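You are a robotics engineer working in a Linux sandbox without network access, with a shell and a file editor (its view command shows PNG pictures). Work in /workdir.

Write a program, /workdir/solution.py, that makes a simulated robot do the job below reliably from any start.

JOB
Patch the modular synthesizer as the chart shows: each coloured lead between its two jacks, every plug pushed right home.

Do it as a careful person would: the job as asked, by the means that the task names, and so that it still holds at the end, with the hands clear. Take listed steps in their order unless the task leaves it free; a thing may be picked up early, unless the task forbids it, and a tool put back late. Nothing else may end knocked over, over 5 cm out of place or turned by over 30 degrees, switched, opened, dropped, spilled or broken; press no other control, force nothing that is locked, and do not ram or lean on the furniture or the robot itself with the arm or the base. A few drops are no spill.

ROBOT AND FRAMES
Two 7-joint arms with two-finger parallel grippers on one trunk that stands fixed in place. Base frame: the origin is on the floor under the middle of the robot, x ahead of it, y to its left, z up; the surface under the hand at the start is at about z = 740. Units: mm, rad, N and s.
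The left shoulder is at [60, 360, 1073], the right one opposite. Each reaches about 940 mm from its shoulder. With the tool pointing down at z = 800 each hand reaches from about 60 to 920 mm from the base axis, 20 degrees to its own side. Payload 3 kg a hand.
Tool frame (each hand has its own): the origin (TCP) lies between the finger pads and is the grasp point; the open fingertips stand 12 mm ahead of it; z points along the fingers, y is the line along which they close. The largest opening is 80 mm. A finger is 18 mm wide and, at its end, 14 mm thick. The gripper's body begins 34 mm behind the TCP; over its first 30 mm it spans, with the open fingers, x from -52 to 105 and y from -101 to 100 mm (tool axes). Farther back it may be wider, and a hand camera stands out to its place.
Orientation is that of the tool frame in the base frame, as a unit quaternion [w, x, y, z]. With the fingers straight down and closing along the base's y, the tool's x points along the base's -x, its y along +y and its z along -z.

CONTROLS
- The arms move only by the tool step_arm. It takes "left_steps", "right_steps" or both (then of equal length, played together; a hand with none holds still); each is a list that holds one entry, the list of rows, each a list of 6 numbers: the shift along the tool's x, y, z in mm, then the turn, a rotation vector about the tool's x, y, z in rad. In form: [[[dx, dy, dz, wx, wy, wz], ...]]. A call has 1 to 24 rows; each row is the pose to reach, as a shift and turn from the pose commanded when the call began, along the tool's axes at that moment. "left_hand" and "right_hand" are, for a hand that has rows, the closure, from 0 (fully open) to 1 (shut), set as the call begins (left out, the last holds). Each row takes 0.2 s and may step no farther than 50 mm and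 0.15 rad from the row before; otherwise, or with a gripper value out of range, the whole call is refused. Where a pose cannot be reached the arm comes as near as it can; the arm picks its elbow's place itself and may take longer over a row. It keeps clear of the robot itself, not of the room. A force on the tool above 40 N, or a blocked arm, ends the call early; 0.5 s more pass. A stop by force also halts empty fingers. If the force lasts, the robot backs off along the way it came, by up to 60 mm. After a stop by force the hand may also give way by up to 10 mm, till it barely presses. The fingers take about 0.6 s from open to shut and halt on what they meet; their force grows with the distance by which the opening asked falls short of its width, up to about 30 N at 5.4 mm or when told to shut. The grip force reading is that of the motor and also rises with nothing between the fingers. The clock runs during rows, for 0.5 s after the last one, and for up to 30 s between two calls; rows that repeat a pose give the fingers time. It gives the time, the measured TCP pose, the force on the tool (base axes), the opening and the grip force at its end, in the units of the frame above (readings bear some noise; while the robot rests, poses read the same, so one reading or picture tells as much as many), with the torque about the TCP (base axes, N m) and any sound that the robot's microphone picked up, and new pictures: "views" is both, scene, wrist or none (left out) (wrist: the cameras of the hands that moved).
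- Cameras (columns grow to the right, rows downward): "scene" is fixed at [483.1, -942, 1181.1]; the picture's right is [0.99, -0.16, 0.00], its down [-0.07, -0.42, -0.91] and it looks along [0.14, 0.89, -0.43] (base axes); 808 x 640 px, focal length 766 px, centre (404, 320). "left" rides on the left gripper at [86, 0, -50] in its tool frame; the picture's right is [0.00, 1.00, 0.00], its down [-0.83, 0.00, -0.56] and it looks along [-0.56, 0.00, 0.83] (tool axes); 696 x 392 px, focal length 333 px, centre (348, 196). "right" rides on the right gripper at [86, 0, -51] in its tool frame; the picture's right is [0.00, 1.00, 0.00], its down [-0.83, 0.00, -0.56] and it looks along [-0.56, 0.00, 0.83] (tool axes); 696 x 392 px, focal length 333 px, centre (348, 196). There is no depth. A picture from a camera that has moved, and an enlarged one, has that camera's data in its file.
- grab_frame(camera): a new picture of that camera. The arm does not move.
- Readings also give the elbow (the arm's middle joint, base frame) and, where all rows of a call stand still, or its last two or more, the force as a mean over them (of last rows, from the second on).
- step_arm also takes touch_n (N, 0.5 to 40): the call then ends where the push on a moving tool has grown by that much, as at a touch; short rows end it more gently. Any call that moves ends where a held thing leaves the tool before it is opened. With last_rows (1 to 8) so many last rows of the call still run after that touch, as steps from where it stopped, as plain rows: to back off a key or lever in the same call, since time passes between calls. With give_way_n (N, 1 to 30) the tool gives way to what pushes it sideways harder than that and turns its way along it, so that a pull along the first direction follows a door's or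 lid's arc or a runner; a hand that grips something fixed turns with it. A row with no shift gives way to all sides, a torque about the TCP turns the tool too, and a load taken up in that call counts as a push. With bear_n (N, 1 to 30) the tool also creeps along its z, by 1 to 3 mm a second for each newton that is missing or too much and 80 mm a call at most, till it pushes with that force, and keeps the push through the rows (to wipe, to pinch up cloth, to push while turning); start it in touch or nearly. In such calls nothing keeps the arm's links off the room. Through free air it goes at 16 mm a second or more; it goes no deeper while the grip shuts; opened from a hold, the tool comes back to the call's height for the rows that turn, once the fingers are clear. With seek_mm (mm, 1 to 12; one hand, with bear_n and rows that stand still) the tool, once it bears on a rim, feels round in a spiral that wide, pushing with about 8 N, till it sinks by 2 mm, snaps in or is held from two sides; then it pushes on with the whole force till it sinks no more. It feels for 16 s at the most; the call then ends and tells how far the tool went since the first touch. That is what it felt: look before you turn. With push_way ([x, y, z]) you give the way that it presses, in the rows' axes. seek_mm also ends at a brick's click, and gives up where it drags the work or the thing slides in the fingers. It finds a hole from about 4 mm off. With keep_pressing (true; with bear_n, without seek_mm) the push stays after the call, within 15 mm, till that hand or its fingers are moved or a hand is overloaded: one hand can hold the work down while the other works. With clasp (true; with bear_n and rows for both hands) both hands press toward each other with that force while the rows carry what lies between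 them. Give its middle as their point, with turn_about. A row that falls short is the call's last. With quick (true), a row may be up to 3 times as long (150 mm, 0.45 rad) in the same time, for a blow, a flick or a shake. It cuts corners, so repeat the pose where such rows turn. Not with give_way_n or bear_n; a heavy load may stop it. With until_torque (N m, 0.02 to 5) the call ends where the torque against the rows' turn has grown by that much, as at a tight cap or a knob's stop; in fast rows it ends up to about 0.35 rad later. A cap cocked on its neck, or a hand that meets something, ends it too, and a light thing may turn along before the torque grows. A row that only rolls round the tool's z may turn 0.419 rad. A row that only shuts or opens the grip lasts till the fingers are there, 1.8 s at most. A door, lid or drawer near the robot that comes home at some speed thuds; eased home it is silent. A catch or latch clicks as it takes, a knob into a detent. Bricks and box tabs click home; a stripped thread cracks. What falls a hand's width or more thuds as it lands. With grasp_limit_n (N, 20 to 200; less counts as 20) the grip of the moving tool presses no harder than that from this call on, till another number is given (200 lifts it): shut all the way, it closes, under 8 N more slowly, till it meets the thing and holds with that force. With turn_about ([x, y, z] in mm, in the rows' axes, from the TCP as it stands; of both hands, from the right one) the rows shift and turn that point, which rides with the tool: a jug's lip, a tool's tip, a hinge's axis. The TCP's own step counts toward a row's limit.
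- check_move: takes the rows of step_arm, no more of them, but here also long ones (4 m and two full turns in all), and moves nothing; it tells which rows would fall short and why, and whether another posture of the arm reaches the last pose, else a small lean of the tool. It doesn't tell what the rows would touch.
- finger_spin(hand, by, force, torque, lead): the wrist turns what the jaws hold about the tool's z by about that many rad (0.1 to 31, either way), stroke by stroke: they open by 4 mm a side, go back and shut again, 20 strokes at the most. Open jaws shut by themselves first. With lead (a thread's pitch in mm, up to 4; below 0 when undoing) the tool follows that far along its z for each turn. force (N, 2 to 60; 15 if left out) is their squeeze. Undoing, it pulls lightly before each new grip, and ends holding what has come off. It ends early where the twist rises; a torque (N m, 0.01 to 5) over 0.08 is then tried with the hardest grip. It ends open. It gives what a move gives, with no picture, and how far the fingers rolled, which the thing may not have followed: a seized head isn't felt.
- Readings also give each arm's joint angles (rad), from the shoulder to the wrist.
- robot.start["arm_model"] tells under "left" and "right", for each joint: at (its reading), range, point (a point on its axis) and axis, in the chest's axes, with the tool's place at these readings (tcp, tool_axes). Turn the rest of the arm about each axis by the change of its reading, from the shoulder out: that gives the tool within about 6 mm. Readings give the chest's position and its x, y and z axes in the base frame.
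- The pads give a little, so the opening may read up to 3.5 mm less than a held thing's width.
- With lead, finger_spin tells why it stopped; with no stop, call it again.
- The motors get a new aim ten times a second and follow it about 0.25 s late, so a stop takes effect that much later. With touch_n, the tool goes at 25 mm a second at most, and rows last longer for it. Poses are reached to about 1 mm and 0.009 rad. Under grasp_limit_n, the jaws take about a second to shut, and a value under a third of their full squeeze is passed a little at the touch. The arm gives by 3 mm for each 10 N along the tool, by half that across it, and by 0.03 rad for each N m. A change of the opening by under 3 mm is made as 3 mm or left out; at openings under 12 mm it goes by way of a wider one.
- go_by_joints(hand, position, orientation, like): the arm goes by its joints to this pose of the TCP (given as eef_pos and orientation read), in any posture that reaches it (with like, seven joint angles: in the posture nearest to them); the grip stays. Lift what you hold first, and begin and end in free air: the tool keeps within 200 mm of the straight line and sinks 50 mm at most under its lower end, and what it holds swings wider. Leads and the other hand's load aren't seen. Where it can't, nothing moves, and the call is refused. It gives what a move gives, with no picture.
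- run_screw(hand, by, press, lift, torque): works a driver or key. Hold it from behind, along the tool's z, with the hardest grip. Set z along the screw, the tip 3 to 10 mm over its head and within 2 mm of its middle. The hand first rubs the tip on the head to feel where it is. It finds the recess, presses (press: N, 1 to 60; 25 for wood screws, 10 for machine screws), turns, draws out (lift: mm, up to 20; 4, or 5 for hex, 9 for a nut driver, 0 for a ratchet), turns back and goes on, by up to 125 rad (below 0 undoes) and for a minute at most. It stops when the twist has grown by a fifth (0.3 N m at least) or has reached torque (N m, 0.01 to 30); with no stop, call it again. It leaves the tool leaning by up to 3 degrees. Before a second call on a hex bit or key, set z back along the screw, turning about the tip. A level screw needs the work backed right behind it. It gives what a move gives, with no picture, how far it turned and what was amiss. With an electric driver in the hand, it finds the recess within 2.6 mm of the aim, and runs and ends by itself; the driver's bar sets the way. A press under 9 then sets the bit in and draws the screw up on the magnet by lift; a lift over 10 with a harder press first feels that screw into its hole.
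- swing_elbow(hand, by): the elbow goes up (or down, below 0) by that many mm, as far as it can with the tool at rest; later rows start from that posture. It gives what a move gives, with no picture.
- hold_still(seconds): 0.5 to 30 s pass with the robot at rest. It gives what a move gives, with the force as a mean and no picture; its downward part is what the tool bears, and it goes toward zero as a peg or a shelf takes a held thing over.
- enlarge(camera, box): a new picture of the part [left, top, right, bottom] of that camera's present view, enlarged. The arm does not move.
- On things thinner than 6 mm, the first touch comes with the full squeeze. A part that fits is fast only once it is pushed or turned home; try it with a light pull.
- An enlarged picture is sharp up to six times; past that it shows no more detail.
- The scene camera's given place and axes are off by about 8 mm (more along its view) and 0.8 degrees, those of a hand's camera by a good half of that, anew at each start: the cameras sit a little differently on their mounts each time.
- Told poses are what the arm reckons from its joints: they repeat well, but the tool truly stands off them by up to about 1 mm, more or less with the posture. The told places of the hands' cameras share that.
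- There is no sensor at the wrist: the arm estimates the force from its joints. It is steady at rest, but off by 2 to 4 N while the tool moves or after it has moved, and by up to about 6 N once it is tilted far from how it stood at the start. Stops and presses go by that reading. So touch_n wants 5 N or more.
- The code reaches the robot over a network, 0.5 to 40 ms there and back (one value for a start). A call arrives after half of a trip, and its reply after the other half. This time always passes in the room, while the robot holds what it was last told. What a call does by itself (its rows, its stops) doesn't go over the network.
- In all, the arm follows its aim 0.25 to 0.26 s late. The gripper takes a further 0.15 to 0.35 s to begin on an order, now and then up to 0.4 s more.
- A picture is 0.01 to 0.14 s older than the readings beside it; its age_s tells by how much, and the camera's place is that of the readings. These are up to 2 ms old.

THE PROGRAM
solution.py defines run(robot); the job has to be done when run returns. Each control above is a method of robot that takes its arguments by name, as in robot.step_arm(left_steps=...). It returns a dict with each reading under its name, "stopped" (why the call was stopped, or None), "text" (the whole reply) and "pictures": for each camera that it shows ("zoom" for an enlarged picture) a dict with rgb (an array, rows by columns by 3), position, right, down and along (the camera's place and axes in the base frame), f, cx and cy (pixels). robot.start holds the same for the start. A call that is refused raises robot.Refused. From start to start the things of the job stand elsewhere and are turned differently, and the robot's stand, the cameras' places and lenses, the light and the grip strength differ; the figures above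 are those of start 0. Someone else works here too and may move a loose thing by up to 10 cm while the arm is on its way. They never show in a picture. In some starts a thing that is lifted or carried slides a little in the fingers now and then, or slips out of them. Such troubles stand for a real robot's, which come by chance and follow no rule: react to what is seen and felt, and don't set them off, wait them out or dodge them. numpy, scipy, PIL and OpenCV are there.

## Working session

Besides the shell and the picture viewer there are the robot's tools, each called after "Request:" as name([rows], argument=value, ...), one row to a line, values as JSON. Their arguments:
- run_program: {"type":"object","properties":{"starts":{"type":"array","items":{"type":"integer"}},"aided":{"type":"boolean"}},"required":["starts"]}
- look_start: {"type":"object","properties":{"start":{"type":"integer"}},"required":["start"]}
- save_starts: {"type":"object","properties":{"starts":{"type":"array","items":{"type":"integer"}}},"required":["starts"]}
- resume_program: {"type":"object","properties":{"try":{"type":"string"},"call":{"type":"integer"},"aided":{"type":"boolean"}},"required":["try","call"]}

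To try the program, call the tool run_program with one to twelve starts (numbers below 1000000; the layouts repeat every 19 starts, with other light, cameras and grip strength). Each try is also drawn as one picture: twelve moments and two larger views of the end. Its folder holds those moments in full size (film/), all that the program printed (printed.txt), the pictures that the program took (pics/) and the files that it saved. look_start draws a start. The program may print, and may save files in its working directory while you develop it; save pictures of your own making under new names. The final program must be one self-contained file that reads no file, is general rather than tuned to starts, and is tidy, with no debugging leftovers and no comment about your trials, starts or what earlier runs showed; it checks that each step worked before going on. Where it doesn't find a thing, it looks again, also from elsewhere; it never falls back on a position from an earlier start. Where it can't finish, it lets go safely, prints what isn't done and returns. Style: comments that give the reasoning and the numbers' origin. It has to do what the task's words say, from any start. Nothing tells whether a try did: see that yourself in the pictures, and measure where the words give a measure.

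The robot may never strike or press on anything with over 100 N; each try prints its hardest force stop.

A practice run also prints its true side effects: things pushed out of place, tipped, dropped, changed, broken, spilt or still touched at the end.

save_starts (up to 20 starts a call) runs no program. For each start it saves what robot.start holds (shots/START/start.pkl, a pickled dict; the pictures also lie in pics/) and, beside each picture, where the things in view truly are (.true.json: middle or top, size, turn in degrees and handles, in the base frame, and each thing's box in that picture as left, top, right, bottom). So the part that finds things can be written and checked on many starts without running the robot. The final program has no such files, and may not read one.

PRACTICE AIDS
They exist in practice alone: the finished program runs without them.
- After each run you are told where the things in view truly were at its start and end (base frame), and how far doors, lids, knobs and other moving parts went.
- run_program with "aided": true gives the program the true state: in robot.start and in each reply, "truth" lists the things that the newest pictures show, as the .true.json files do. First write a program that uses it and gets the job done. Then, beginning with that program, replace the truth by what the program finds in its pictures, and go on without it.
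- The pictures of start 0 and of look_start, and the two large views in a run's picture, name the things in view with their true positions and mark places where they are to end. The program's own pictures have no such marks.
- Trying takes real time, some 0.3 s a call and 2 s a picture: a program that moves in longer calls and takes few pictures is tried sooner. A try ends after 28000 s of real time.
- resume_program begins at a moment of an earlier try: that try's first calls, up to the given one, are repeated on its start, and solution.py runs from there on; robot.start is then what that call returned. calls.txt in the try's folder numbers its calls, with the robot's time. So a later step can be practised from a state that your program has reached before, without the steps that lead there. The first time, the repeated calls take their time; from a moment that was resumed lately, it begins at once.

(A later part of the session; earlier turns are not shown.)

View /workdir/dev/m0.png

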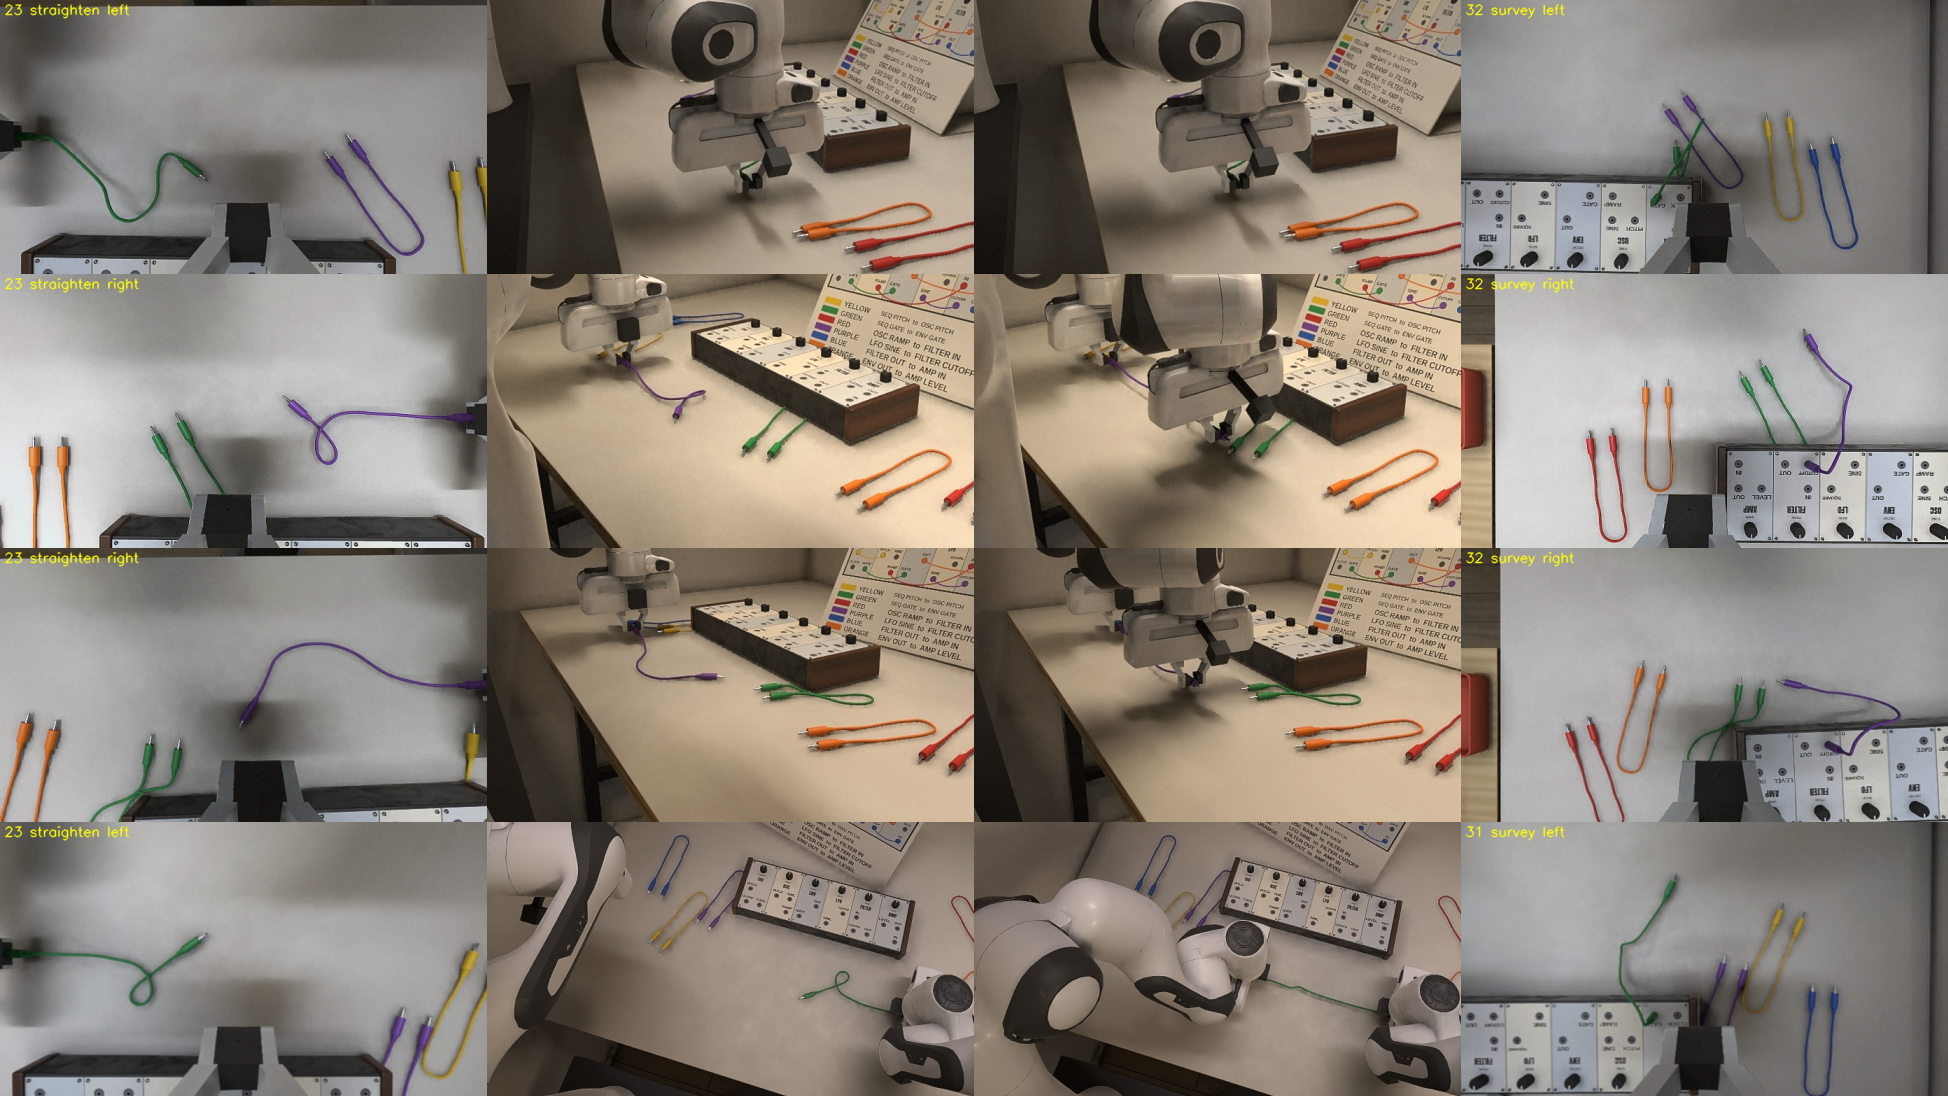

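```bash
cd /workdir; ls; wc -l src/*; cat dev/build.sh; ls tries 2>/dev/null | tail -20
```

```text
__pycache__
dev
pics
runs
shots
solution.py
src
start0
    87 src/a_head.py
    91 src/b_view.py
   172 src/c_panel.py
    67 src/d_chart.py
   186 src/e_plug.py
   275 src/f_hands.py
   140 src/g_scene.py
  1007 src/h_job.py
  2025 total
#!/bin/bash
# build.sh [extra files]: solution.py = src + extras; with no extras the log lines are stripped
cd /workdir
if [ $# -eq 0 ]; then cat src/[a-z]_*.py | grep -v '^ *\(log\|snap\)(' > solution.py
else cat src/[a-z]_*.py > solution.py; for f in "$@"; do cat dev/$f.py >> solution.py; done; fi
python3 -m py_compile solution.py && wc -l solution.py
```

```bash
cd /workdir; cat src/h_job.py
```

```text
# ---------------------------------------------------------------------------- the job

# The giver's fingers, 18 mm wide, cover this much of a plug's body; the inserter's tips stop
# 4.5 mm short of them, which is more than the two arms' errors together.
GIVER_COVER, FINGER_GAP = 8.5, 4.5
OFFER_TILT = 40.0  # of the offered plug from the vertical: both wrists stay well inside their range
TAKE_LEAN = 10.0  # of the inserter from the plug's axis: keeps its camera off the giver's body
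HANG = 345.0  # over the table, a lead held by one plug hangs free
TAUT = CORD_LENGTH + 4  # a cord gives 3 mm to the newton; this draws it straight with about 2 N
GIVER_SKEWS = (0, 15, -15, 30, -30)  # with more, the plug would end up too far along the pads
HOLD_SKEWS = (0, 20, -20, 40, -40, 55, -55, 68, -68)  # the last takes nearly the full opening
ROUNDS, TRIES_PER_LEAD = 70, 14


def stray(inserter, curl):
    """By how many degrees a lead's second plug comes to lie off the line along which it is trailed.

    The cord keeps about half of the bend in which it lay, and handing it over twists it a little.
    """
    return 12 * SIDE[inserter] - 20 * curl


class Job:
    def __init__(self, robot):
        self.arms = Arms(robot)
        self.panel = self.plan = self.chart = self.scene = None
        self.seated = set()  # the jacks that have their plug
        self.colour = self.holder = self.grasp = None  # the lead in work, who has it, from where
        self.freed = set()  # the leads that have been lifted, and so are not under the case
        self.caught = set()  # the leads that did not come out from under it at a level pull
        self.kinked = set()  # the leads that are to be straightened before they are plugged in
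        self.tries = dict.fromkeys(HUES, 0)  # rounds spent on each lead; two do it
        self.curl = dict.fromkeys(HUES, 0)  # to which side each lead was bent when it was taken up
        self.unplugged = dict.fromkeys(HUES, 0)
        self.tight = set()  # the jacks whose plugs would not come out again
        self.missed = []  # the grasps that led to nothing since the last that did
        self.relaid = 0  # how often a lead was laid anew since the last plug went in
        self.chance = np.random.default_rng(0)
        self.doubt = False  # whether a plug that counts as in may not be
        self.checked = False  # whether the last look at the plugs found them all home

    # ------------------------------------------------------------------------ looking

    def look_from(self, place, yaw, lean, panel=None):
        """Both hands look from one pose, mirrored, if they reach it; yaw turns them outward."""
        origin, axes = (panel.origin, panel.axes) if panel else (np.zeros(3), np.eye(3))
        goals = {hand: (origin + axes @ np.multiply(place, [1, SIDE[hand], 1]),
                        axes @ upright(-SIDE[hand] * yaw, lean)) for hand in HANDS}
        goals = {hand: goals[hand] for hand in HANDS
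                 if self.arms.spare_reach(hand, *goals[hand]) > 0}
        if goals:
            self.arms.move(goals, 230, opening=0)  # shut fingers hide least
        return [self.arms.look(hand) for hand in goals]

    def find_panel(self):
        """Find the jacks' pattern, then fit it and the cameras' mounts from nearer by."""
        arms, z = self.arms, TABLE_Z + CASE_HEIGHT
        rings = np.empty((0, 3))
        for place, lean in (((680, 200, 1030), 34), ((660, 150, 980), 10), ((540, 150, 980), 25),
                            ((720, 250, 980), 10)):
            for view in self.look_from(place, 0, lean):
                arms.gain[view.hand] = arms.gain[view.hand] * white_balance(view.rgb)
                rings = np.vstack([rings, find_rings(view, z, (400, 950), (-450, 450))])
            panel = match_panel(rings, z)
            if panel:
                break
        else:
            raise Trouble("the synthesizer was not found")
        # Different turns and leans are what tell a camera's mounting error from the panel's place.
        views = [view for pose in (((-40, 160, 110), 0, -10), ((10, 160, 130), 0, 30),
                                   ((10, 160, 120), 85, 10), ((10, 160, 140), 170, 30),
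                                   ((30, 170, 110), 170, -5))
                 for view in self.look_from(*pose, panel)]
        for _ in range(2):  # with the mounts roughly known, rings farther off are recognised too
            panel, mounts, misfit = calibrate(views, panel)
        if misfit > 0.5:  # pixels
            raise Trouble("the pictures of the panel do not agree")
        self.panel, self.plan, arms.mount = panel, panel_plan(views, panel), mounts

    def find_chart(self):
        """Read the chart: a reading with every colour stands, any other must come out twice."""
        readings = []
        # The chart leans on a stand behind the case; leaning back, the cameras look ahead at it.
        for place, lean in (((-130, 160, 390), -22), ((-130, 200, 330), -30),
                            ((-60, 150, 350), -15)):
            for view in self.look_from(place, 5, lean, self.panel):
                tiles = [self.arms.enlarge(view.hand, (column, 225), 278)
                         for column in (170, 348, 526)]
                chart = read_chart(tiles)
                if chart and (len(chart) == len(HUES) or chart in readings):
                    self.chart = chart
                    return
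                readings.append(chart)
        raise Trouble("the chart could not be read")

    def survey(self, colours):
        """Look over the table, from more and more places until each lead has shown a plug."""
        arms, views = self.arms, []
        x = np.clip(self.panel.origin[0] - 50, 560, 680)
        for number, pose in enumerate((((x, 260, 1050), 0, 34), ((620, 260, 1050), 0, 0),
                                       ((440, 160, 1050), 0, 34), ((640, 330, 1000), 80, 25))):
            views += self.look_from(*pose)
            if number == 0:
                self.panel = track_panel(views, self.panel, self.plan)
                if self.scene is None:
                    arms.wall = find_wall(views[0], self.panel.table)
            begun = [colour for colour in self.chart if self.anchor(colour) is not None]
            self.scene = Scene(views, self.panel, begun)
            shown = [len(self.scene.plugs(colour)) for colour in colours]
            wanted = [len(self.open_jacks(colour)) if number == 0 else 1 for colour in colours]
            if np.all(np.array(shown) >= wanted):
                break

    # ------------------------------------------------------------------------ planning

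    def open_jacks(self, colour):
        return [jack for jack in self.chart[colour] if jack not in self.seated]

    def anchor(self, colour):
        """The jack that holds one plug of this lead, or None."""
        return next((jack for jack in self.chart[colour] if jack in self.seated), None)

    def pinned(self, colour):
        return colour not in self.freed and self.scene.meets_case(colour)

    def whim(self, colour):
        """A random cost for a lead that resists, so that one vain choice is not made for ever."""
        return self.chance.random() * np.clip(self.tries[colour] - 2, 0, 3)

    def clear(self, place, axes, gap=7):
        """Whether a hand on the table keeps off the wall, the case and the plugs that are in."""
        panel = self.panel
        if place[1] > self.arms.wall - 125:  # the forearm bulges that far
            return False
        if place[2] > panel.z and panel.distance(place) < 0:
            return panel.local(place)[0] < KNOBS_X - 30
        points = place + UNDERSIDE @ axes.T
        low = points[points[:, 2] < panel.z + BODY + SLEEVE + 10]
        to_plugs = np.linalg.norm((low[:, None] - panel.jacks[list(self.seated)])[..., :2], axis=2)
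        return (np.all(panel.distance(points[points[:, 2] < panel.z + 7]) > gap)
                and np.all(to_plugs > gap + BODY_RADIUS))

    def has_room(self, hand, place, axes):
        """Whether a hand gets to a pose in front of the case, clear of trunk and other hand."""
        return (place[0] > 280 and SIDE[hand] * place[1] > -150 and self.clear(place, axes)
                and self.arms.spare_reach(hand, place, axes) > 0)

    def winds(self, grasp):
        """Whether the wrist would have to straighten a plugged-in lead by turning it further round.

        Its cord would then wind about the fingers.
        """
        bend = wrap(heading(grasp.facing * grasp.way) - 180 - self.panel.yaw) + grasp.skew
        twist = self.arms.attitude(grasp.hand, grasp.place, grasp.axes)[1] - self.panel.yaw
        return not -90 < SIDE[grasp.hand] * (bend - twist) < 270

    def grasp_cost(self, colour, grasp):
        """The lower the better; infinite if the hand can't get there.

        Costs are scaled so that 2.5 is worth the extra round that laying a lead anew takes.
        """
        hand, place, axes = grasp.hand, grasp.place, grasp.axes
        if (min(self.arms.spare_reach(hand, place + rise * UP, axes) for rise in (0, 80)) < 5
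                or not self.clear(place, axes)
                or (self.anchor(colour) is not None and self.winds(grasp))):
            return np.inf
        crowded = np.clip(6 - self.scene.room(colour, grasp.footprint()), 0, 4)
        crowded += 6 * self.scene.in_own_way(colour, grasp)
        missed = sum(np.linalg.norm(grasp.point - other.point) < 30 and grasp.back == other.back
                     for other in self.missed)
        cramped = max(place[1] - self.arms.wall + 180, -SIDE[hand] * place[1] - 60, 0)
        return abs(grasp.skew) / 20 + crowded + 3 * missed + cramped / 100

    def insertion_axes(self, hand, jack, cord_heading, way, spare=0):
        """How the hand best stands over a jack with the plug upright, or None if it can't.

        The cord leaves the fingers on the side away from the camera and should point to where the
        rest of the lead is. way is the plug's axis in the tool.
        """
        sine = np.cross(way, UP)
        lean = from_rotvec(unit(sine) * np.arcsin(np.linalg.norm(sine)))
        place = self.panel.jacks[jack] + 25 * UP
        best = (np.inf, None)
        for yaw in range(-180, 180, 10):
            axes = upright(yaw) @ lean
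            off = abs(self.arms.attitude(hand, place, axes)[1] - cord_heading)
            if self.arms.spare_reach(hand, place, axes) > spare and off < best[0]:
                best = (off, axes)
        return best[1]

    def cord_heading(self, hand, jack, anchor):
        """Where a plug's cord should point: to the robot, or just in front of the other plug."""
        if anchor is None:
            return -SIDE[hand] * 180
        toward = heading(self.panel.jacks[anchor] - self.panel.jacks[jack])
        return toward + 30 * np.sign(toward)

    def best_way(self, colour, plugs, jacks, anchor):
        """The cheapest (cost, grasp, jack) that brings one of the plugs into one of the jacks."""
        best = (np.inf, None, None)
        for inserter, jack in itertools.product(HANDS, jacks):
            # The plug sits aslant in the hand, which adds reach; count on 7 of the 10 degrees.
            ways = [turn("y", -lean)[:, 2] for lean in (0, 7)]
            tight, too_far = (self.insertion_axes(inserter, jack, 0, way, 5) is None
                              for way in ways)
            if too_far:
                continue
            # Working from the inserter's own side across, the cord trails behind its hand. And
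            # from the front row, a first plug leaves more cord to reach the open table.
            other, = set(self.chart[colour]) - {jack}
            outward = SIDE[inserter] * (JACK_XY[jack, 1] - JACK_XY[other, 1]) > 0
            awkward = (1.5 * tight + 0.5 * (outward != (anchor is None)) + 0.5 * self.whim(colour)
                       + 0.3 * (anchor is None and JACK_XY[jack, 0] > 0))
            for plug, skew in itertools.product(plugs, GIVER_SKEWS):
                floor = self.panel.floor(plug.front)
                grasp = PlugGrasp(OTHER[inserter], plug, GIVER_COVER - 9, 1, skew, floor)
                cost = self.grasp_cost(colour, grasp) + awkward + 1 - plug.match
                if anchor is None:
                    cost += abs(stray(inserter, self.scene.curl(colour, plug))) / 40
                best = min(best, (cost, grasp, jack), key=lambda way: way[0])
        return best

    def best_hold(self, colour):
        """The cheapest (cost, grasp) that gets hold of the lead at all, by plug or by cord."""
        grasps = [PlugGrasp(hand, plug, BODY / 2, facing, skew, self.panel.floor(plug.front))
                  for plug in self.scene.plugs(colour) for hand in HANDS for facing in (1, -1)
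                  for skew in HOLD_SKEWS]
        best = min(((self.grasp_cost(colour, grasp), grasp) for grasp in grasps),
                   key=lambda hold: hold[0], default=(np.inf, None))
        plugs, anchored = self.scene.plugs(colour), self.anchor(colour) is not None
        if best[0] < 2 or (anchored and not plugs):
            return best
        on_table, on_panel = self.scene.on_table[colour], self.scene.on_panel[colour]
        for points in [on_table] if anchored else [on_table, on_panel]:
            for point in points[::len(points) // 60 + 1]:
                stretch, floor = cord_near(points, point), self.panel.floor(point)
                end = min(plugs, key=lambda plug: np.linalg.norm(plug.middle - point), default=None)
                to_end = np.linalg.norm(end.middle - point) if end else 70
                if not stretch or to_end < 30 or (anchored and to_end > 107):
                    continue
                # Held by its middle, a lead would come down with its plugs side by side.
                awkward = 2 + abs(to_end - 70) / 50 + 2 * (floor > self.panel.table)
                for hand, sign, skew in itertools.product(HANDS, (1, -1), HOLD_SKEWS):
                    grasp = CordGrasp(hand, stretch[0], sign * stretch[1], skew, floor, end)
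                    if abs(skew) / 20 + awkward < best[0]:
                        best = min(best, (self.grasp_cost(colour, grasp) + awkward, grasp),
                                   key=lambda hold: hold[0])
        return best

    def best_sleeve(self, colour):
        """The cheapest (cost, grasp) round a sleeve. The inner leg leaves the case at its front."""
        grasps = [PlugGrasp(hand, plug, BODY + SLEEVE + 0.5, 1, 0, self.panel.table)
                  for plug in self.scene.plugs(colour) for hand in HANDS]
        costs = [self.grasp_cost(colour, grasp) + self.whim(colour)
                 + (abs(self.panel.local(grasp.point)[1]) - CASE_Y) / 10 for grasp in grasps]
        return min(zip(costs, grasps), key=lambda hold: hold[0], default=(np.inf, None))

    def landing(self, colour, anchor, hold=None):
        """The best place for a lead's loose plug while its other plug is in the jack anchor.
< truncated lines 262-722 >
...ts own ring, else by the rings round it, else by the panel's fit."""
        jacks = self.panel.jacks
        offsets = {index: view.on_plane(pixel, self.panel.z) - jacks[index]
                   for index, pixel in zip(*sight_jacks(view, self.panel))
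                   if index not in self.seated}
        return jacks[jack] + offsets.get(jack, np.median(list(offsets.values()) or [0.0], axis=0))

    def insert(self, hand, colour, jack, held, axes):
        """Put the held plug's pin on the jack by sight, let it find the hole, and push it home."""
        arms = self.arms
        over = 70 * UP - axes @ held.tip  # the pin then passes over the plugs that are in
        arms.go(hand, self.panel.jacks[jack] + over, axes, speed=110)
        panel, self.panel = self.panel, track_panel([arms.look(hand)], self.panel, self.plan)
        target, snaps = self.panel.jacks[jack], arms.count("snap")
        if self.panel is not panel:
            arms.go(hand, target + over, speed=80)
        for attempt in range(3):
            arms.go(hand, target + 16 * UP - axes @ held.tip, axes, speed=80)
            view = arms.look(hand, target + 15 * UP, 130)
            held, target = self.see_held(view, colour, held), self.see_jack(view, jack)
            now = arms.pose(hand)[1]
            arms.go(hand, target + 3 * UP - now @ held.tip, speed=40)
            arms.call("step_arm", **{hand + "_steps": [[[0.0] * 6] * 4]}, bear_n=12,
                      seek_mm=4 + attempt, push_way=(-UP @ now).tolist())
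            view = arms.look(hand, target + 10 * UP, 80)
            held = self.see_held(view, colour, held)
            miss = held.carried_by(view.tool).tip - target
            log("    insert", colour, jack, "snap", arms.count("snap") > snaps, "proud", round(miss[2] + PIN, 2), "off", miss, "match", round(held.match, 2))
            in_hole = -PIN - 4 < miss[2] < -2.5 and np.hypot(*miss[:2]) < 4
            if in_hole or arms.count("snap") > snaps:
                break
            # A pin that seems to be down in the bare panel has swung aside in the fingers.
            if attempt == 2 or miss[2] < -2.5:
                arms.go(hand, arms.pose(hand)[0] + 70 * UP, speed=80)
                raise Trouble(f"the {colour} plug did not go into its jack")
        proud = np.clip(miss[2] + PIN, 0, PIN)
        force = HOME_FORCE if arms.count("snap") > snaps else 24  # all that the pads pass on
        arms.press(hand, force, proud + 3, arms.force(hand))
        arms.grip(hand, 19)
        self.holder = None
        self.seated.add(jack)
        self.relaid = 0
        log("NOTE pressed", arms.count("snap") > snaps)
        if arms.count("snap") == snaps:
            self.doubt = True
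            self.press_home(hand, target, min(proud, 5))
        self.rise(hand, self.panel.z + 195)

    def press_home(self, hand, jack_place, proud):
        """Push on a standing plug's shoulder, fingers shut round its sleeve: that can't slide."""
        arms = self.arms
        axes = upright(heading(-arms.pose(hand)[1][:, 0]))
        place = jack_place + (max(proud, 0) + BODY + FINGERTIP + 1.5) * UP
        arms.go(hand, place, axes, speed=60, opening=19)
        unloaded = arms.force(hand)
        arms.grip(hand, 0)
        arms.press(hand, 30, proud + 6, unloaded)
        arms.grip(hand, 19)
        log("NOTE home", arms.heard[-1:])

    def free_cord(self, jack, colour, view):
        """If the view shows another lead's cord pinched under a plug, sweep it out from there.

        Shut fingers do that beside the plug, where their cranks, 22 by 56 mm, pass its neighbours.
        """
        arms, place = self.arms, self.panel.jacks[jack] + CORD_RADIUS * UP
        pixels = np.argwhere(view.mask() > view.mask(colour))[:, ::-1]
        stretch = cord_near(view.on_plane(pixels, place[2]), place)
        if stretch is None:
            return
        hand, away = "left" if place[1] > 0 else "right", np.cross(UP, stretch[1])
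        away *= np.sign(away @ (stretch[0] - place))
        log("NOTE pinched", stretch[0] - place, away)
        for along, facing in itertools.product((stretch[1], -stretch[1]), (1, -1)):
            start = place + 19 * along - 20 * away + FINGERTIP * UP
            axes = upright(heading(facing * along))
            offsets = np.abs((self.panel.jacks[list(self.seated)] - start - 13 * away) @ axes)
            if (np.all(np.any(offsets[:, :2] > [11 + 6, 28 + 13 + 6], axis=1))
                    and arms.spare_reach(hand, start, axes) > 0):
                self.park(OTHER[hand])
                arms.go(hand, start + [-30, 0, 150], axes, opening=0)
                arms.go(hand, start + 45 * UP, speed=90)
                if not arms.go(hand, start, speed=25, touch_n=8):
                    arms.go(hand, start + 26 * away, speed=20, touch_n=8)
                    snap("swept")
                self.rise(hand, self.panel.z + 130)
                return

    def reach_over(self, jack):
        """Bring the nearer hand over a plug that is in, fingers open. Returns it and its axes."""
        arms, target = self.arms, self.panel.jacks[jack]
        hand = "left" if target[1] > 0 else "right"
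        axes = self.insertion_axes(hand, jack, -SIDE[hand] * 180, turn("y", -TAKE_LEAN)[:, 2])
        if axes is None:
            raise Trouble("no hand reaches the jack")
        self.park(OTHER[hand])
        arms.go(hand, target + [-30, 0, 170], axes, opening=22)
        arms.go(hand, target + 75 * UP - 5 * axes[:, 2], speed=100)
        return hand, axes

    def unplug(self, colour, jack):
        """Pull a lead's one plug out again and lift it. Returns the hand and the plug in it."""
        arms, target = self.arms, self.panel.jacks[jack]
        hand, axes = self.reach_over(jack)
        place = target + (GIVER_COVER + FINGER_GAP + 7) * UP - 5 * axes[:, 2]
        arms.go(hand, place, speed=25, touch_n=10)
        held = Plug(target, -UP).seen_from(arms.pose(hand))
        self.doubt = True  # till it is known whether the plug is in or out
        if not 8.5 < arms.grip(hand, 0) < 12.5:
            raise Trouble(f"the {colour} plug could not be gripped in its jack")
        # With more than this, the pads slide off the plug and the case begins to lift.
        if arms.go(hand, place + 30 * UP, speed=15, touch_n=16) or arms.opening(hand) < 8.5:
            self.tight.add(jack)
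            raise Trouble(f"the {colour} plug sits too tight to be pulled out")
        self.holder, self.doubt = hand, False
        self.seated.discard(jack)
        self.lift(hand)
        return hand, held

    def check_plugs(self):
        """Look at the plugs that are in: from behind, where no cord hangs, then from the front.

        One that is out is to be done again, one that stands proud is pressed home.
        """
        unsure = {jack: colour for colour, pair in self.chart.items()
                  for jack in pair if jack in self.seated}
        loose, shown = [], dict.fromkeys(unsure, 0.0)
        for pose in (((50, 150, 130), 180, 5), ((-50, 150, 130), 0, 0), ((20, 200, 130), 110, 5)):
            for view in self.look_from(*pose, self.panel) if unsure else ():
                for jack in [jack for jack in unsure if SIDE[view.hand] * JACK_XY[jack, 1] > -30]:
                    colour, place = unsure[jack], self.see_jack(view, jack)
                    close = self.arms.look(view.hand, place + 15 * UP, 90)
                    plug = fit_standing(close, colour, place)
                    axis = place + np.arange(4.0, BODY)[:, None] * UP
                    shown[jack] = max(shown[jack], close.sample(close.mask(colour), axis).mean())
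                    log("    check", jack, colour, round(plug.match, 2), plug.front - place, round(shown[jack], 2))
                    if plug.match > 0.6:
                        del unsure[jack]
                        if plug.front[2] - self.panel.z > 2.0:
                            loose.append((jack, colour, place, plug.front[2] - self.panel.z, close))
        out = {jack for jack in unsure if shown[jack] < 0.4}
        self.seated -= out
        self.doubt = False
        for jack, colour, place, proud, view in loose:
            self.free_cord(jack, colour, view)
            hand = self.reach_over(jack)[0]
            self.press_home(hand, place, proud)
            self.rise(hand, self.panel.z + 195)
        self.checked = not out and not loose

    # ------------------------------------------------------------------------ the whole

    def advance(self, colours):
        """One round: plug one plug in, or lay one lead where that will be possible."""
        begun = [colour for colour in colours if self.anchor(colour) is not None]
        colours = begun[:1] or colours
        self.survey(colours)
        self.arms.roll_back()
        colour, grasp, jack = self.choose(colours)
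        self.colour, anchor = colour, self.anchor(colour)
        self.tries[colour] += 1
        log("ROUND", colour, "anchor", anchor, "jack", jack, grasp and (grasp.hand, grasp.point, round(heading(grasp.way)), grasp.skew, bool(grasp.plug)), "pinned", self.pinned(colour))
        sleeve = self.along_case(colour)
        if grasp is None and sleeve is not None and (self.relaid < 3 or anchor in self.tight):
            self.relaid += 1
            return self.rake(colour, sleeve)
        if grasp is None and (anchor is None or anchor in self.tight):
            raise Trouble(f"the {colour} lead lies nowhere that a hand can take it")
        if grasp is None:
            # The loose plug is out of reach: begin the lead again, every other time from scratch.
            jack, anchor = anchor, None
            hand, held = self.unplug(colour, jack)
            self.unplugged[colour] += 1
            self.kinked.add(colour)
            if self.unplugged[colour] % 2 == 0:
                return self.lay_out(hand, colour)
        else:
            if anchor is None and jack is not None:
                self.curl[colour] = self.scene.curl(colour, grasp.plug)
            grasp = self.pick(colour, grasp)
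            if jack is None:
                self.relaid += 1
                if anchor is None:
                    return self.lay_out(grasp.hand, colour)
                return self.drag_out(colour, grasp)
            if anchor is None and colour in self.kinked:
                self.straighten(colour, grasp)
            hand, held = OTHER[grasp.hand], self.hand_over(grasp.hand, colour)
        if anchor is None:
            axes = self.trail(hand, colour, jack, held)
        else:
            axes = self.insertion_axes(hand, jack, self.cord_heading(hand, jack, anchor), held.way)
            if axes is None:
                raise Trouble(f"the {hand} hand can't reach the {colour} jack")
        self.insert(hand, colour, jack, held, axes)

    def withdraw(self, hand):
        """Put down what the hand holds, or just open it, and get it up and out of the way."""
        arms = self.arms
        place, axes = arms.pose(hand)
        if hand == self.holder and arms.opening(hand) > 0.7:
            anchor = self.anchor(self.colour)
            if anchor is None and self.colour in self.freed:
                self.lift(hand)
                self.lay_out(hand, self.colour)
            elif anchor is None:  # still caught under the case, which any pull would drag along
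                self.put_down(hand, place, axes)
            elif hand == self.grasp.hand:  # back the way it came, which untwists the cord
                if place[2] > self.grasp.place[2] + 130:
                    arms.unwind(hand, self.grasp.place + 130 * UP, self.grasp.axes)
                self.put_down(hand, self.grasp.place, self.grasp.axes)
            else:
                arms.go(hand, at_height(place, max(place[2], self.panel.z + 110)), speed=80)
                ahead = -self.panel.axes[:, 0]
                arms.unwind(hand, self.panel.jacks[anchor] + 140 * ahead + 110 * UP, upright(0))
                self.put_down(hand, self.panel.jacks[anchor] + 205 * ahead, upright(0))
        elif place[2] < 1130:
            if arms.opening(hand) > 0.7:
                arms.grip(hand, max(arms.opening(hand), 20))
            back = place - 50 * axes[:, 2]
            with contextlib.suppress(Trouble):  # at the end of its reach it falls short
                arms.go(hand, back, speed=80)
            arms.go(hand, arms.within_reach(hand, at_height(back, max(place[2] + 30, 1000))))
        self.park(hand)

    def recover(self):
        """Free both hands and park them: the empty one first, as it may be in the other's way."""
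        for hand in sorted(HANDS, key=lambda hand: hand == self.holder):
            for _ in range(3):
                try:
                    self.withdraw(hand)
                    break
                except (Trouble, self.arms.robot.Refused) as trouble:
                    log("TROUBLE in recovery", trouble)
                    print(f"While freeing the {hand} hand, {trouble}.")
                    self.holder = None if hand == self.holder else self.holder
        self.holder = None

    def left_to_do(self):
        return [colour for colour in self.chart if self.open_jacks(colour)]

    def attempt(self, step, *arguments):
        """Do a step and return True, or else say what went wrong and free the hands."""
        try:
            step(*arguments)
            return True
        except (Trouble, self.arms.robot.Refused) as trouble:
            log("TROUBLE", trouble)
            snap("trouble")
            print(f"Trying anew, as {trouble}.")
            self.recover()
            return False

    def patch(self):
        """Work through the leads, and stop once a look at all plugs finds nothing to put right."""
        for _ in range(ROUNDS):
            colours = [colour for colour in self.left_to_do()
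                       if self.tries[colour] < TRIES_PER_LEAD]
            pops = self.arms.count("pop")
            if self.doubt or (not colours and not self.checked):
                self.attempt(self.check_plugs)
            elif not colours:
                return
            else:
                self.checked = False
                if self.attempt(self.advance, colours):
                    self.missed.clear()
            self.doubt |= self.arms.count("pop") > pops

    def run(self):
        for step in (self.find_panel, self.find_chart):
            if not any(self.attempt(step) for _ in range(3)):
                print("Not done: no lead is patched.")
                return
        log("PANEL", self.panel.origin, self.panel.yaw, {h: (m[:3], np.degrees(m[3:])) for h, m in self.arms.mount.items()})
        self.patch()
        self.recover()
        log("WALL", self.arms.wall)
        if self.left_to_do():
            print(f"Not done: the {' and the '.join(self.left_to_do())} lead.")
        else:
            print("All leads are patched." if self.checked else "Not done: a plug may stand proud.")


def run(robot):
    Job(robot).run()
```

```bash
cd /workdir; sed -n 258,500p src/h_job.py
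```

```text
        return min(zip(costs, grasps), key=lambda hold: hold[0], default=(np.inf, None))

    def landing(self, colour, anchor, hold=None):
        """The best place for a lead's loose plug while its other plug is in the jack anchor.

        There a giver can get it and, if given, the grasp hold can lay it down.
        """
        other, = set(self.chart[colour]) - {anchor}
        best = (np.inf, None)
        for angle in np.arange(-40, 41, 10) + 180 + self.panel.yaw:
            # The cord goes 50 mm up from the plug and 130 down, which leaves this much to lie flat.
            front = self.panel.jacks[anchor] + (215 if hold else 195) * level(angle)
            way = level(angle if hold else angle - 23 * self.curl[colour])
            plug = Plug(at_height(front, self.panel.table + BODY_RADIUS), way)
            line = plug.front - np.arange(-40, 61, 10)[:, None] * way
            cost = (min(self.best_way(colour, [plug], [other], anchor)[0], 9) + self.whim(colour)
                    + abs(angle - 180 - self.panel.yaw) / 25 - self.scene.room(colour, line) / 10
                    + max(TABLE_FRONT - front[0], 0) / 10)
            if hold:
                cost += min(self.grasp_cost(colour, hold.moved_to(plug, 0)), 20)
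            best = min(best, (cost, plug), key=lambda landing: landing[0])
        return best[1]

    def choose(self, colours):
        """The lead to do next, with (grasp, jack); jack is None if it must be laid anew first.

        Loops hang forward over the front row, so that row is filled first. A lead that lies on the
        panel or under the case goes before all, and one with another lead across its plugs waits.
        """
        plans = []
        for colour in colours:
            anchor = self.anchor(colour)
            cost, grasp, jack = self.best_way(colour, self.scene.plugs(colour),
                                              self.open_jacks(colour), anchor)
            if grasp and anchor is not None:
                # Nearer than this, the cord lies coiled and would fold up in the hand-over.
                cost += 3 * (np.linalg.norm((grasp.point - self.panel.jacks[anchor])[:2]) < 150)
            if cost > 2.5:
                hold_cost, hold = self.best_hold(colour)
                hold_cost += 2 * self.relaid
                if hold_cost + 2.5 < cost:
                    cost, grasp, jack = hold_cost + 0.5, hold, None
            if colour in self.caught and self.pinned(colour):
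                sleeve_cost, sleeve = self.best_sleeve(colour)
                if sleeve_cost < 8:
                    cost, grasp, jack = 0, sleeve, None
            if (cost > 8 or len(self.missed) > 3) and anchor not in (None, *self.tight):
                grasp = None
            cost += 1.5 * sum(JACK_XY[jack, 0] > 0 for jack in self.chart[colour])
            cost += 0.7 * max(self.tries[colour] - 2, 0)
            cost -= 6 * self.scene.lies_on_panel(colour) + 2 * self.pinned(colour)
            plans.append((cost, colour, grasp, jack))
        return min(plans, key=lambda plan: plan[0])[1:]

    # ------------------------------------------------------------------------ picking up

    def park(self, hand):
        """Get an empty hand out of the other's way."""
        place = np.array([430, min(self.arms.wall - 170, 440) if hand == "left" else -470, 1150])
        if np.linalg.norm(self.arms.pose(hand)[0] - place) > 20:
            self.arms.unwind(hand, place, upright(0, 10))

    def rise(self, hand, z):
        """Straight up out of whatever is round the fingers, then on to the height z.

        A tall loop can hook over the box on the hand's back, and would then lift the case.
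        """
        arms = self.arms
        arms.go(hand, arms.pose(hand)[0] + 45 * UP, speed=90)
        for _ in range(4):
            goal = arms.within_reach(hand, at_height(arms.pose(hand)[0], z))
            if not arms.go(hand, goal, speed=25, touch_n=7):
                return
            log("NOTE hooked")
            place, axes = arms.pose(hand)
            place = at_height(place, max(place[2] - 35, self.panel.z + 60))
            arms.go(hand, place, speed=80)
            arms.go(hand, arms.within_reach(hand, place + 45 * at_height(axes[:, 0], 0)), speed=60)
        raise Trouble(f"the {hand} hand is caught in a lead")

    def aim(self, colour, grasp):
        """Look from both sides of the grasp and correct it: the lead may have been moved since."""
        arms, hand, views = self.arms, grasp.hand, []
        for side in (-35, 35):
            place = grasp.place + 70 * UP + side * grasp.axes[:, 1]
            arms.go(hand, arms.within_reach(hand, place, grasp.axes), grasp.axes,
                    opening=grasp.opening)
            views.append(arms.look(hand))
        # Seen from nearer by, the lead may call for a little more or less skew.
        skews = [grasp.skew] + [skew for skew in (GIVER_SKEWS if grasp.giving else HOLD_SKEWS)
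                                if 0 < abs(skew - grasp.skew) <= 20]
        if grasp.plug:
            plug = locate_plug(views, colour, grasp.plug, grasp.floor)
            options = [grasp.moved_to(plug, skew) for skew in skews if plug]
            log("    aimed", plug and (plug.front, plug.way * 57, round(plug.match, 2), grasp.hovers))
        else:
            points = [view.on_plane(np.argwhere(view.mask(colour))[:, ::-1], grasp.point[2])
                      for view in views]
            stretch = cord_near(np.vstack(points), grasp.point)
            options = [CordGrasp(hand, stretch[0], grasp.way, skew, grasp.floor, grasp.end)
                       for skew in skews if stretch]
        if not options:
            raise Trouble(f"the {colour} lead is not where it was")
        for option in options:
            pose = option.place, option.axes
            if self.clear(*pose, 3) and arms.spare_reach(hand, *pose) > -15:
                return option
        raise Trouble(f"the {colour} lead is too close to the case")

    def straddle(self, colour, grasp):
        """Bring the open fingers down, one on each side of the lead.

        If one of them lands on something, as on the lead's other plug, they come down in front of
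        the pin instead and slide back along the plug, which pushes its neighbour away.
        """
        arms, hand = self.arms, grasp.hand
        past_pin = grasp.back + PIN + 9 + 8 if grasp.plug else None  # half a finger, and 8 to spare
        for run_up in (0, past_pin, past_pin + 25) if grasp.plug else (0,):
            grasp = self.aim(colour, grasp)
            place = grasp.place + (run_up and run_up * unit(at_height(grasp.plug.way, 0)))
            if not self.clear(place, grasp.axes, 3):
                break
            arms.go(hand, place + 45 * UP, grasp.axes, speed=110, opening=grasp.opening)
            arms.go(hand, place + 15 * UP, speed=80)
            arms.touch_down(hand, place + 1.5 * grasp.hovers * UP)
            z = arms.pose(hand)[0][2]
            if z < place[2] + 2.4:  # on a cord it would be 4 mm
                if run_up:
                    arms.go(hand, at_height(place, z + 1.2), speed=25)
                    arms.go(hand, at_height(grasp.place, z + 1.2), speed=30)
                return grasp
        raise Trouble(f"the fingers find no room beside the {colour} lead")

    def take(self, colour, grasp):
        """Shut the fingers on a lead that lies below the hand. Returns the grasp made."""
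        grasp = self.straddle(colour, grasp)
        width = self.arms.grip(grasp.hand, 0)
        if not (8.5 if grasp.plug and not grasp.by_sleeve else 0.7) < width < 12.5:
            self.arms.grip(grasp.hand, grasp.opening)
            raise Trouble(f"the fingers closed to {width:.1f} mm, which is not the {colour} lead")
        return grasp

    def pick(self, colour, grasp):
        """Take hold of a lead, and lift it unless its other plug is in. Returns the grasp made."""
        arms, hand = self.arms, grasp.hand
        self.park(OTHER[hand])
        arms.go(hand, grasp.place + 190 * UP, grasp.axes)  # over the loops that stand on the panel
        self.missed.append(grasp)
        grasp = self.take(colour, grasp)
        self.holder, self.grasp = hand, grasp
        if self.pinned(colour) and grasp.floor < self.panel.z - 10:
            self.draw_out(colour, grasp)
        self.freed.add(colour)
        if self.anchor(colour) is None:
            self.lift(hand)
        return grasp

    def holding_spot(self, hand, beside):
        """Where a hand can press the case down, 200 mm clear of the other, which is at beside.

        That is behind the jacks or between their rows, on a seam of the 68 mm modules.
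        """
        panel = self.panel
        for x, y in itertools.product((65, 18), (0, 68, 136)):
            spot = panel.place([x, SIDE[hand] * y, FINGERTIP])
            if (SIDE[hand] * (spot[1] - beside[1]) > 200
                    and self.arms.spare_reach(hand, spot, upright(panel.yaw)) > 10
                    and all(np.linalg.norm(spot - panel.jacks[jack]) > 34 for jack in self.seated)):
                return spot
        return None

    def hold_case(self, hand, spot, force):
        arms, axes = self.arms, upright(self.panel.yaw)
        if np.linalg.norm(arms.pose(hand)[0] - spot) > 30:
            arms.go(hand, arms.within_reach(hand, spot + 150 * UP, axes), axes, opening=14)
        for _ in range(3):
            arms.go(hand, spot + 12 * UP, speed=90)
            unloaded = arms.force(hand)
            arms.touch_down(hand, spot)
            arms.press(hand, force, 6, unloaded)
            if arms.force(hand)[2] > unloaded[2] + 0.6 * force:
                return
        raise Trouble("the case could not be held down")

    def way_out(self, grasp):
        """Where to pull a lead to from under the case: low, and along its plug lest it slip."""
        hand, start = grasp.hand, grasp.place + 14 * UP  # over the other leads' plugs
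        away = heading(grasp.way) if grasp.plug and grasp.way[0] < 0 else 180
        best = (-np.inf, start)
        for swerve in (0, 15, -15, 30, -30, 50, -50):
            # Pulled by one end, a loop 130 mm deep needs twice that.
            for length in range(20, 261, 20):
                place = start + length * level(away + swerve)
                if not (self.clear(place, grasp.axes) and place[0] > 260
                        and min(SIDE[hand] * start[1] - 20, 40) < SIDE[hand] * place[1] < 520
                        and self.arms.spare_reach(hand, place, grasp.axes) > -30):
                    break
                best = max(best, (length - abs(swerve), place), key=lambda pull: pull[0])
        return best[1]

    def way_up(self, grasp):
        """The (place, axes, speed) that pull a lead straight up the case's front by its sleeve.

        That takes the weight off the foot that stands on the cord. The hand turns round and leans
        till the plug points nearly up: its shoulder then bears on the pads, and it can't slide.
        """
        panel = self.panel
        y = np.clip(panel.local(grasp.point)[1], 10 - CASE_Y, CASE_Y - 10)
        over = panel.place([CASE_X[0] - 14, y, 20])
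        return [(grasp.place + 0.3 * (over - grasp.place), None, 60),
                (over, upright(panel.yaw + 180, 55), 60),
                (at_height(over, panel.table + HANG + 60), None, 40)]  # the far plug comes last

    def draw_out(self, colour, grasp):
        """Draw a lead out from under the case and up, while the other hand holds the case down."""
        arms, hand, helper = self.arms, grasp.hand, OTHER[grasp.hand]
        unloaded, spot, jolted = arms.force(hand), self.holding_spot(helper, grasp.place), True
        self.caught.add(colour)  # till it is out
        self.kinked.add(colour)  # its bend rolls up tight under the case's weight
        if not grasp.by_sleeve:
            # The case rolls on the cord; 14 N is nearly three times what that drags it with.
            force, out = 14, self.way_out(grasp)
            goals = [(grasp.place + 14 * UP, None, 60), (out, None, 90),
                     (self.above(hand, out), None, 100)]
        elif spot is not None:
            force, goals = 5, self.way_up(grasp)  # the helper only keeps the case from rising
        else:
            raise Trouble("there is no place to hold the case down at")
        for _ in range(7):
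            if spot is not None and jolted:
                self.hold_case(helper, spot, force)
            # The case rocks on the cord, and a jolt ends both the pull and the hold.
            place, axes, speed = goals[0]
            jolted = arms.go(hand, place, axes, speed=speed, pressing=True)
            goals = goals if jolted else goals[1:]
            if not goals:
                break
        if goals or arms.force(hand)[2] < unloaded[2] - (11 if grasp.by_sleeve else 7):
            raise Trouble(f"the {colour} lead is caught under the case")
        self.withdraw(helper)

    def above(self, hand, place):
        """Where a lead that is taken up at this place hangs free."""
```

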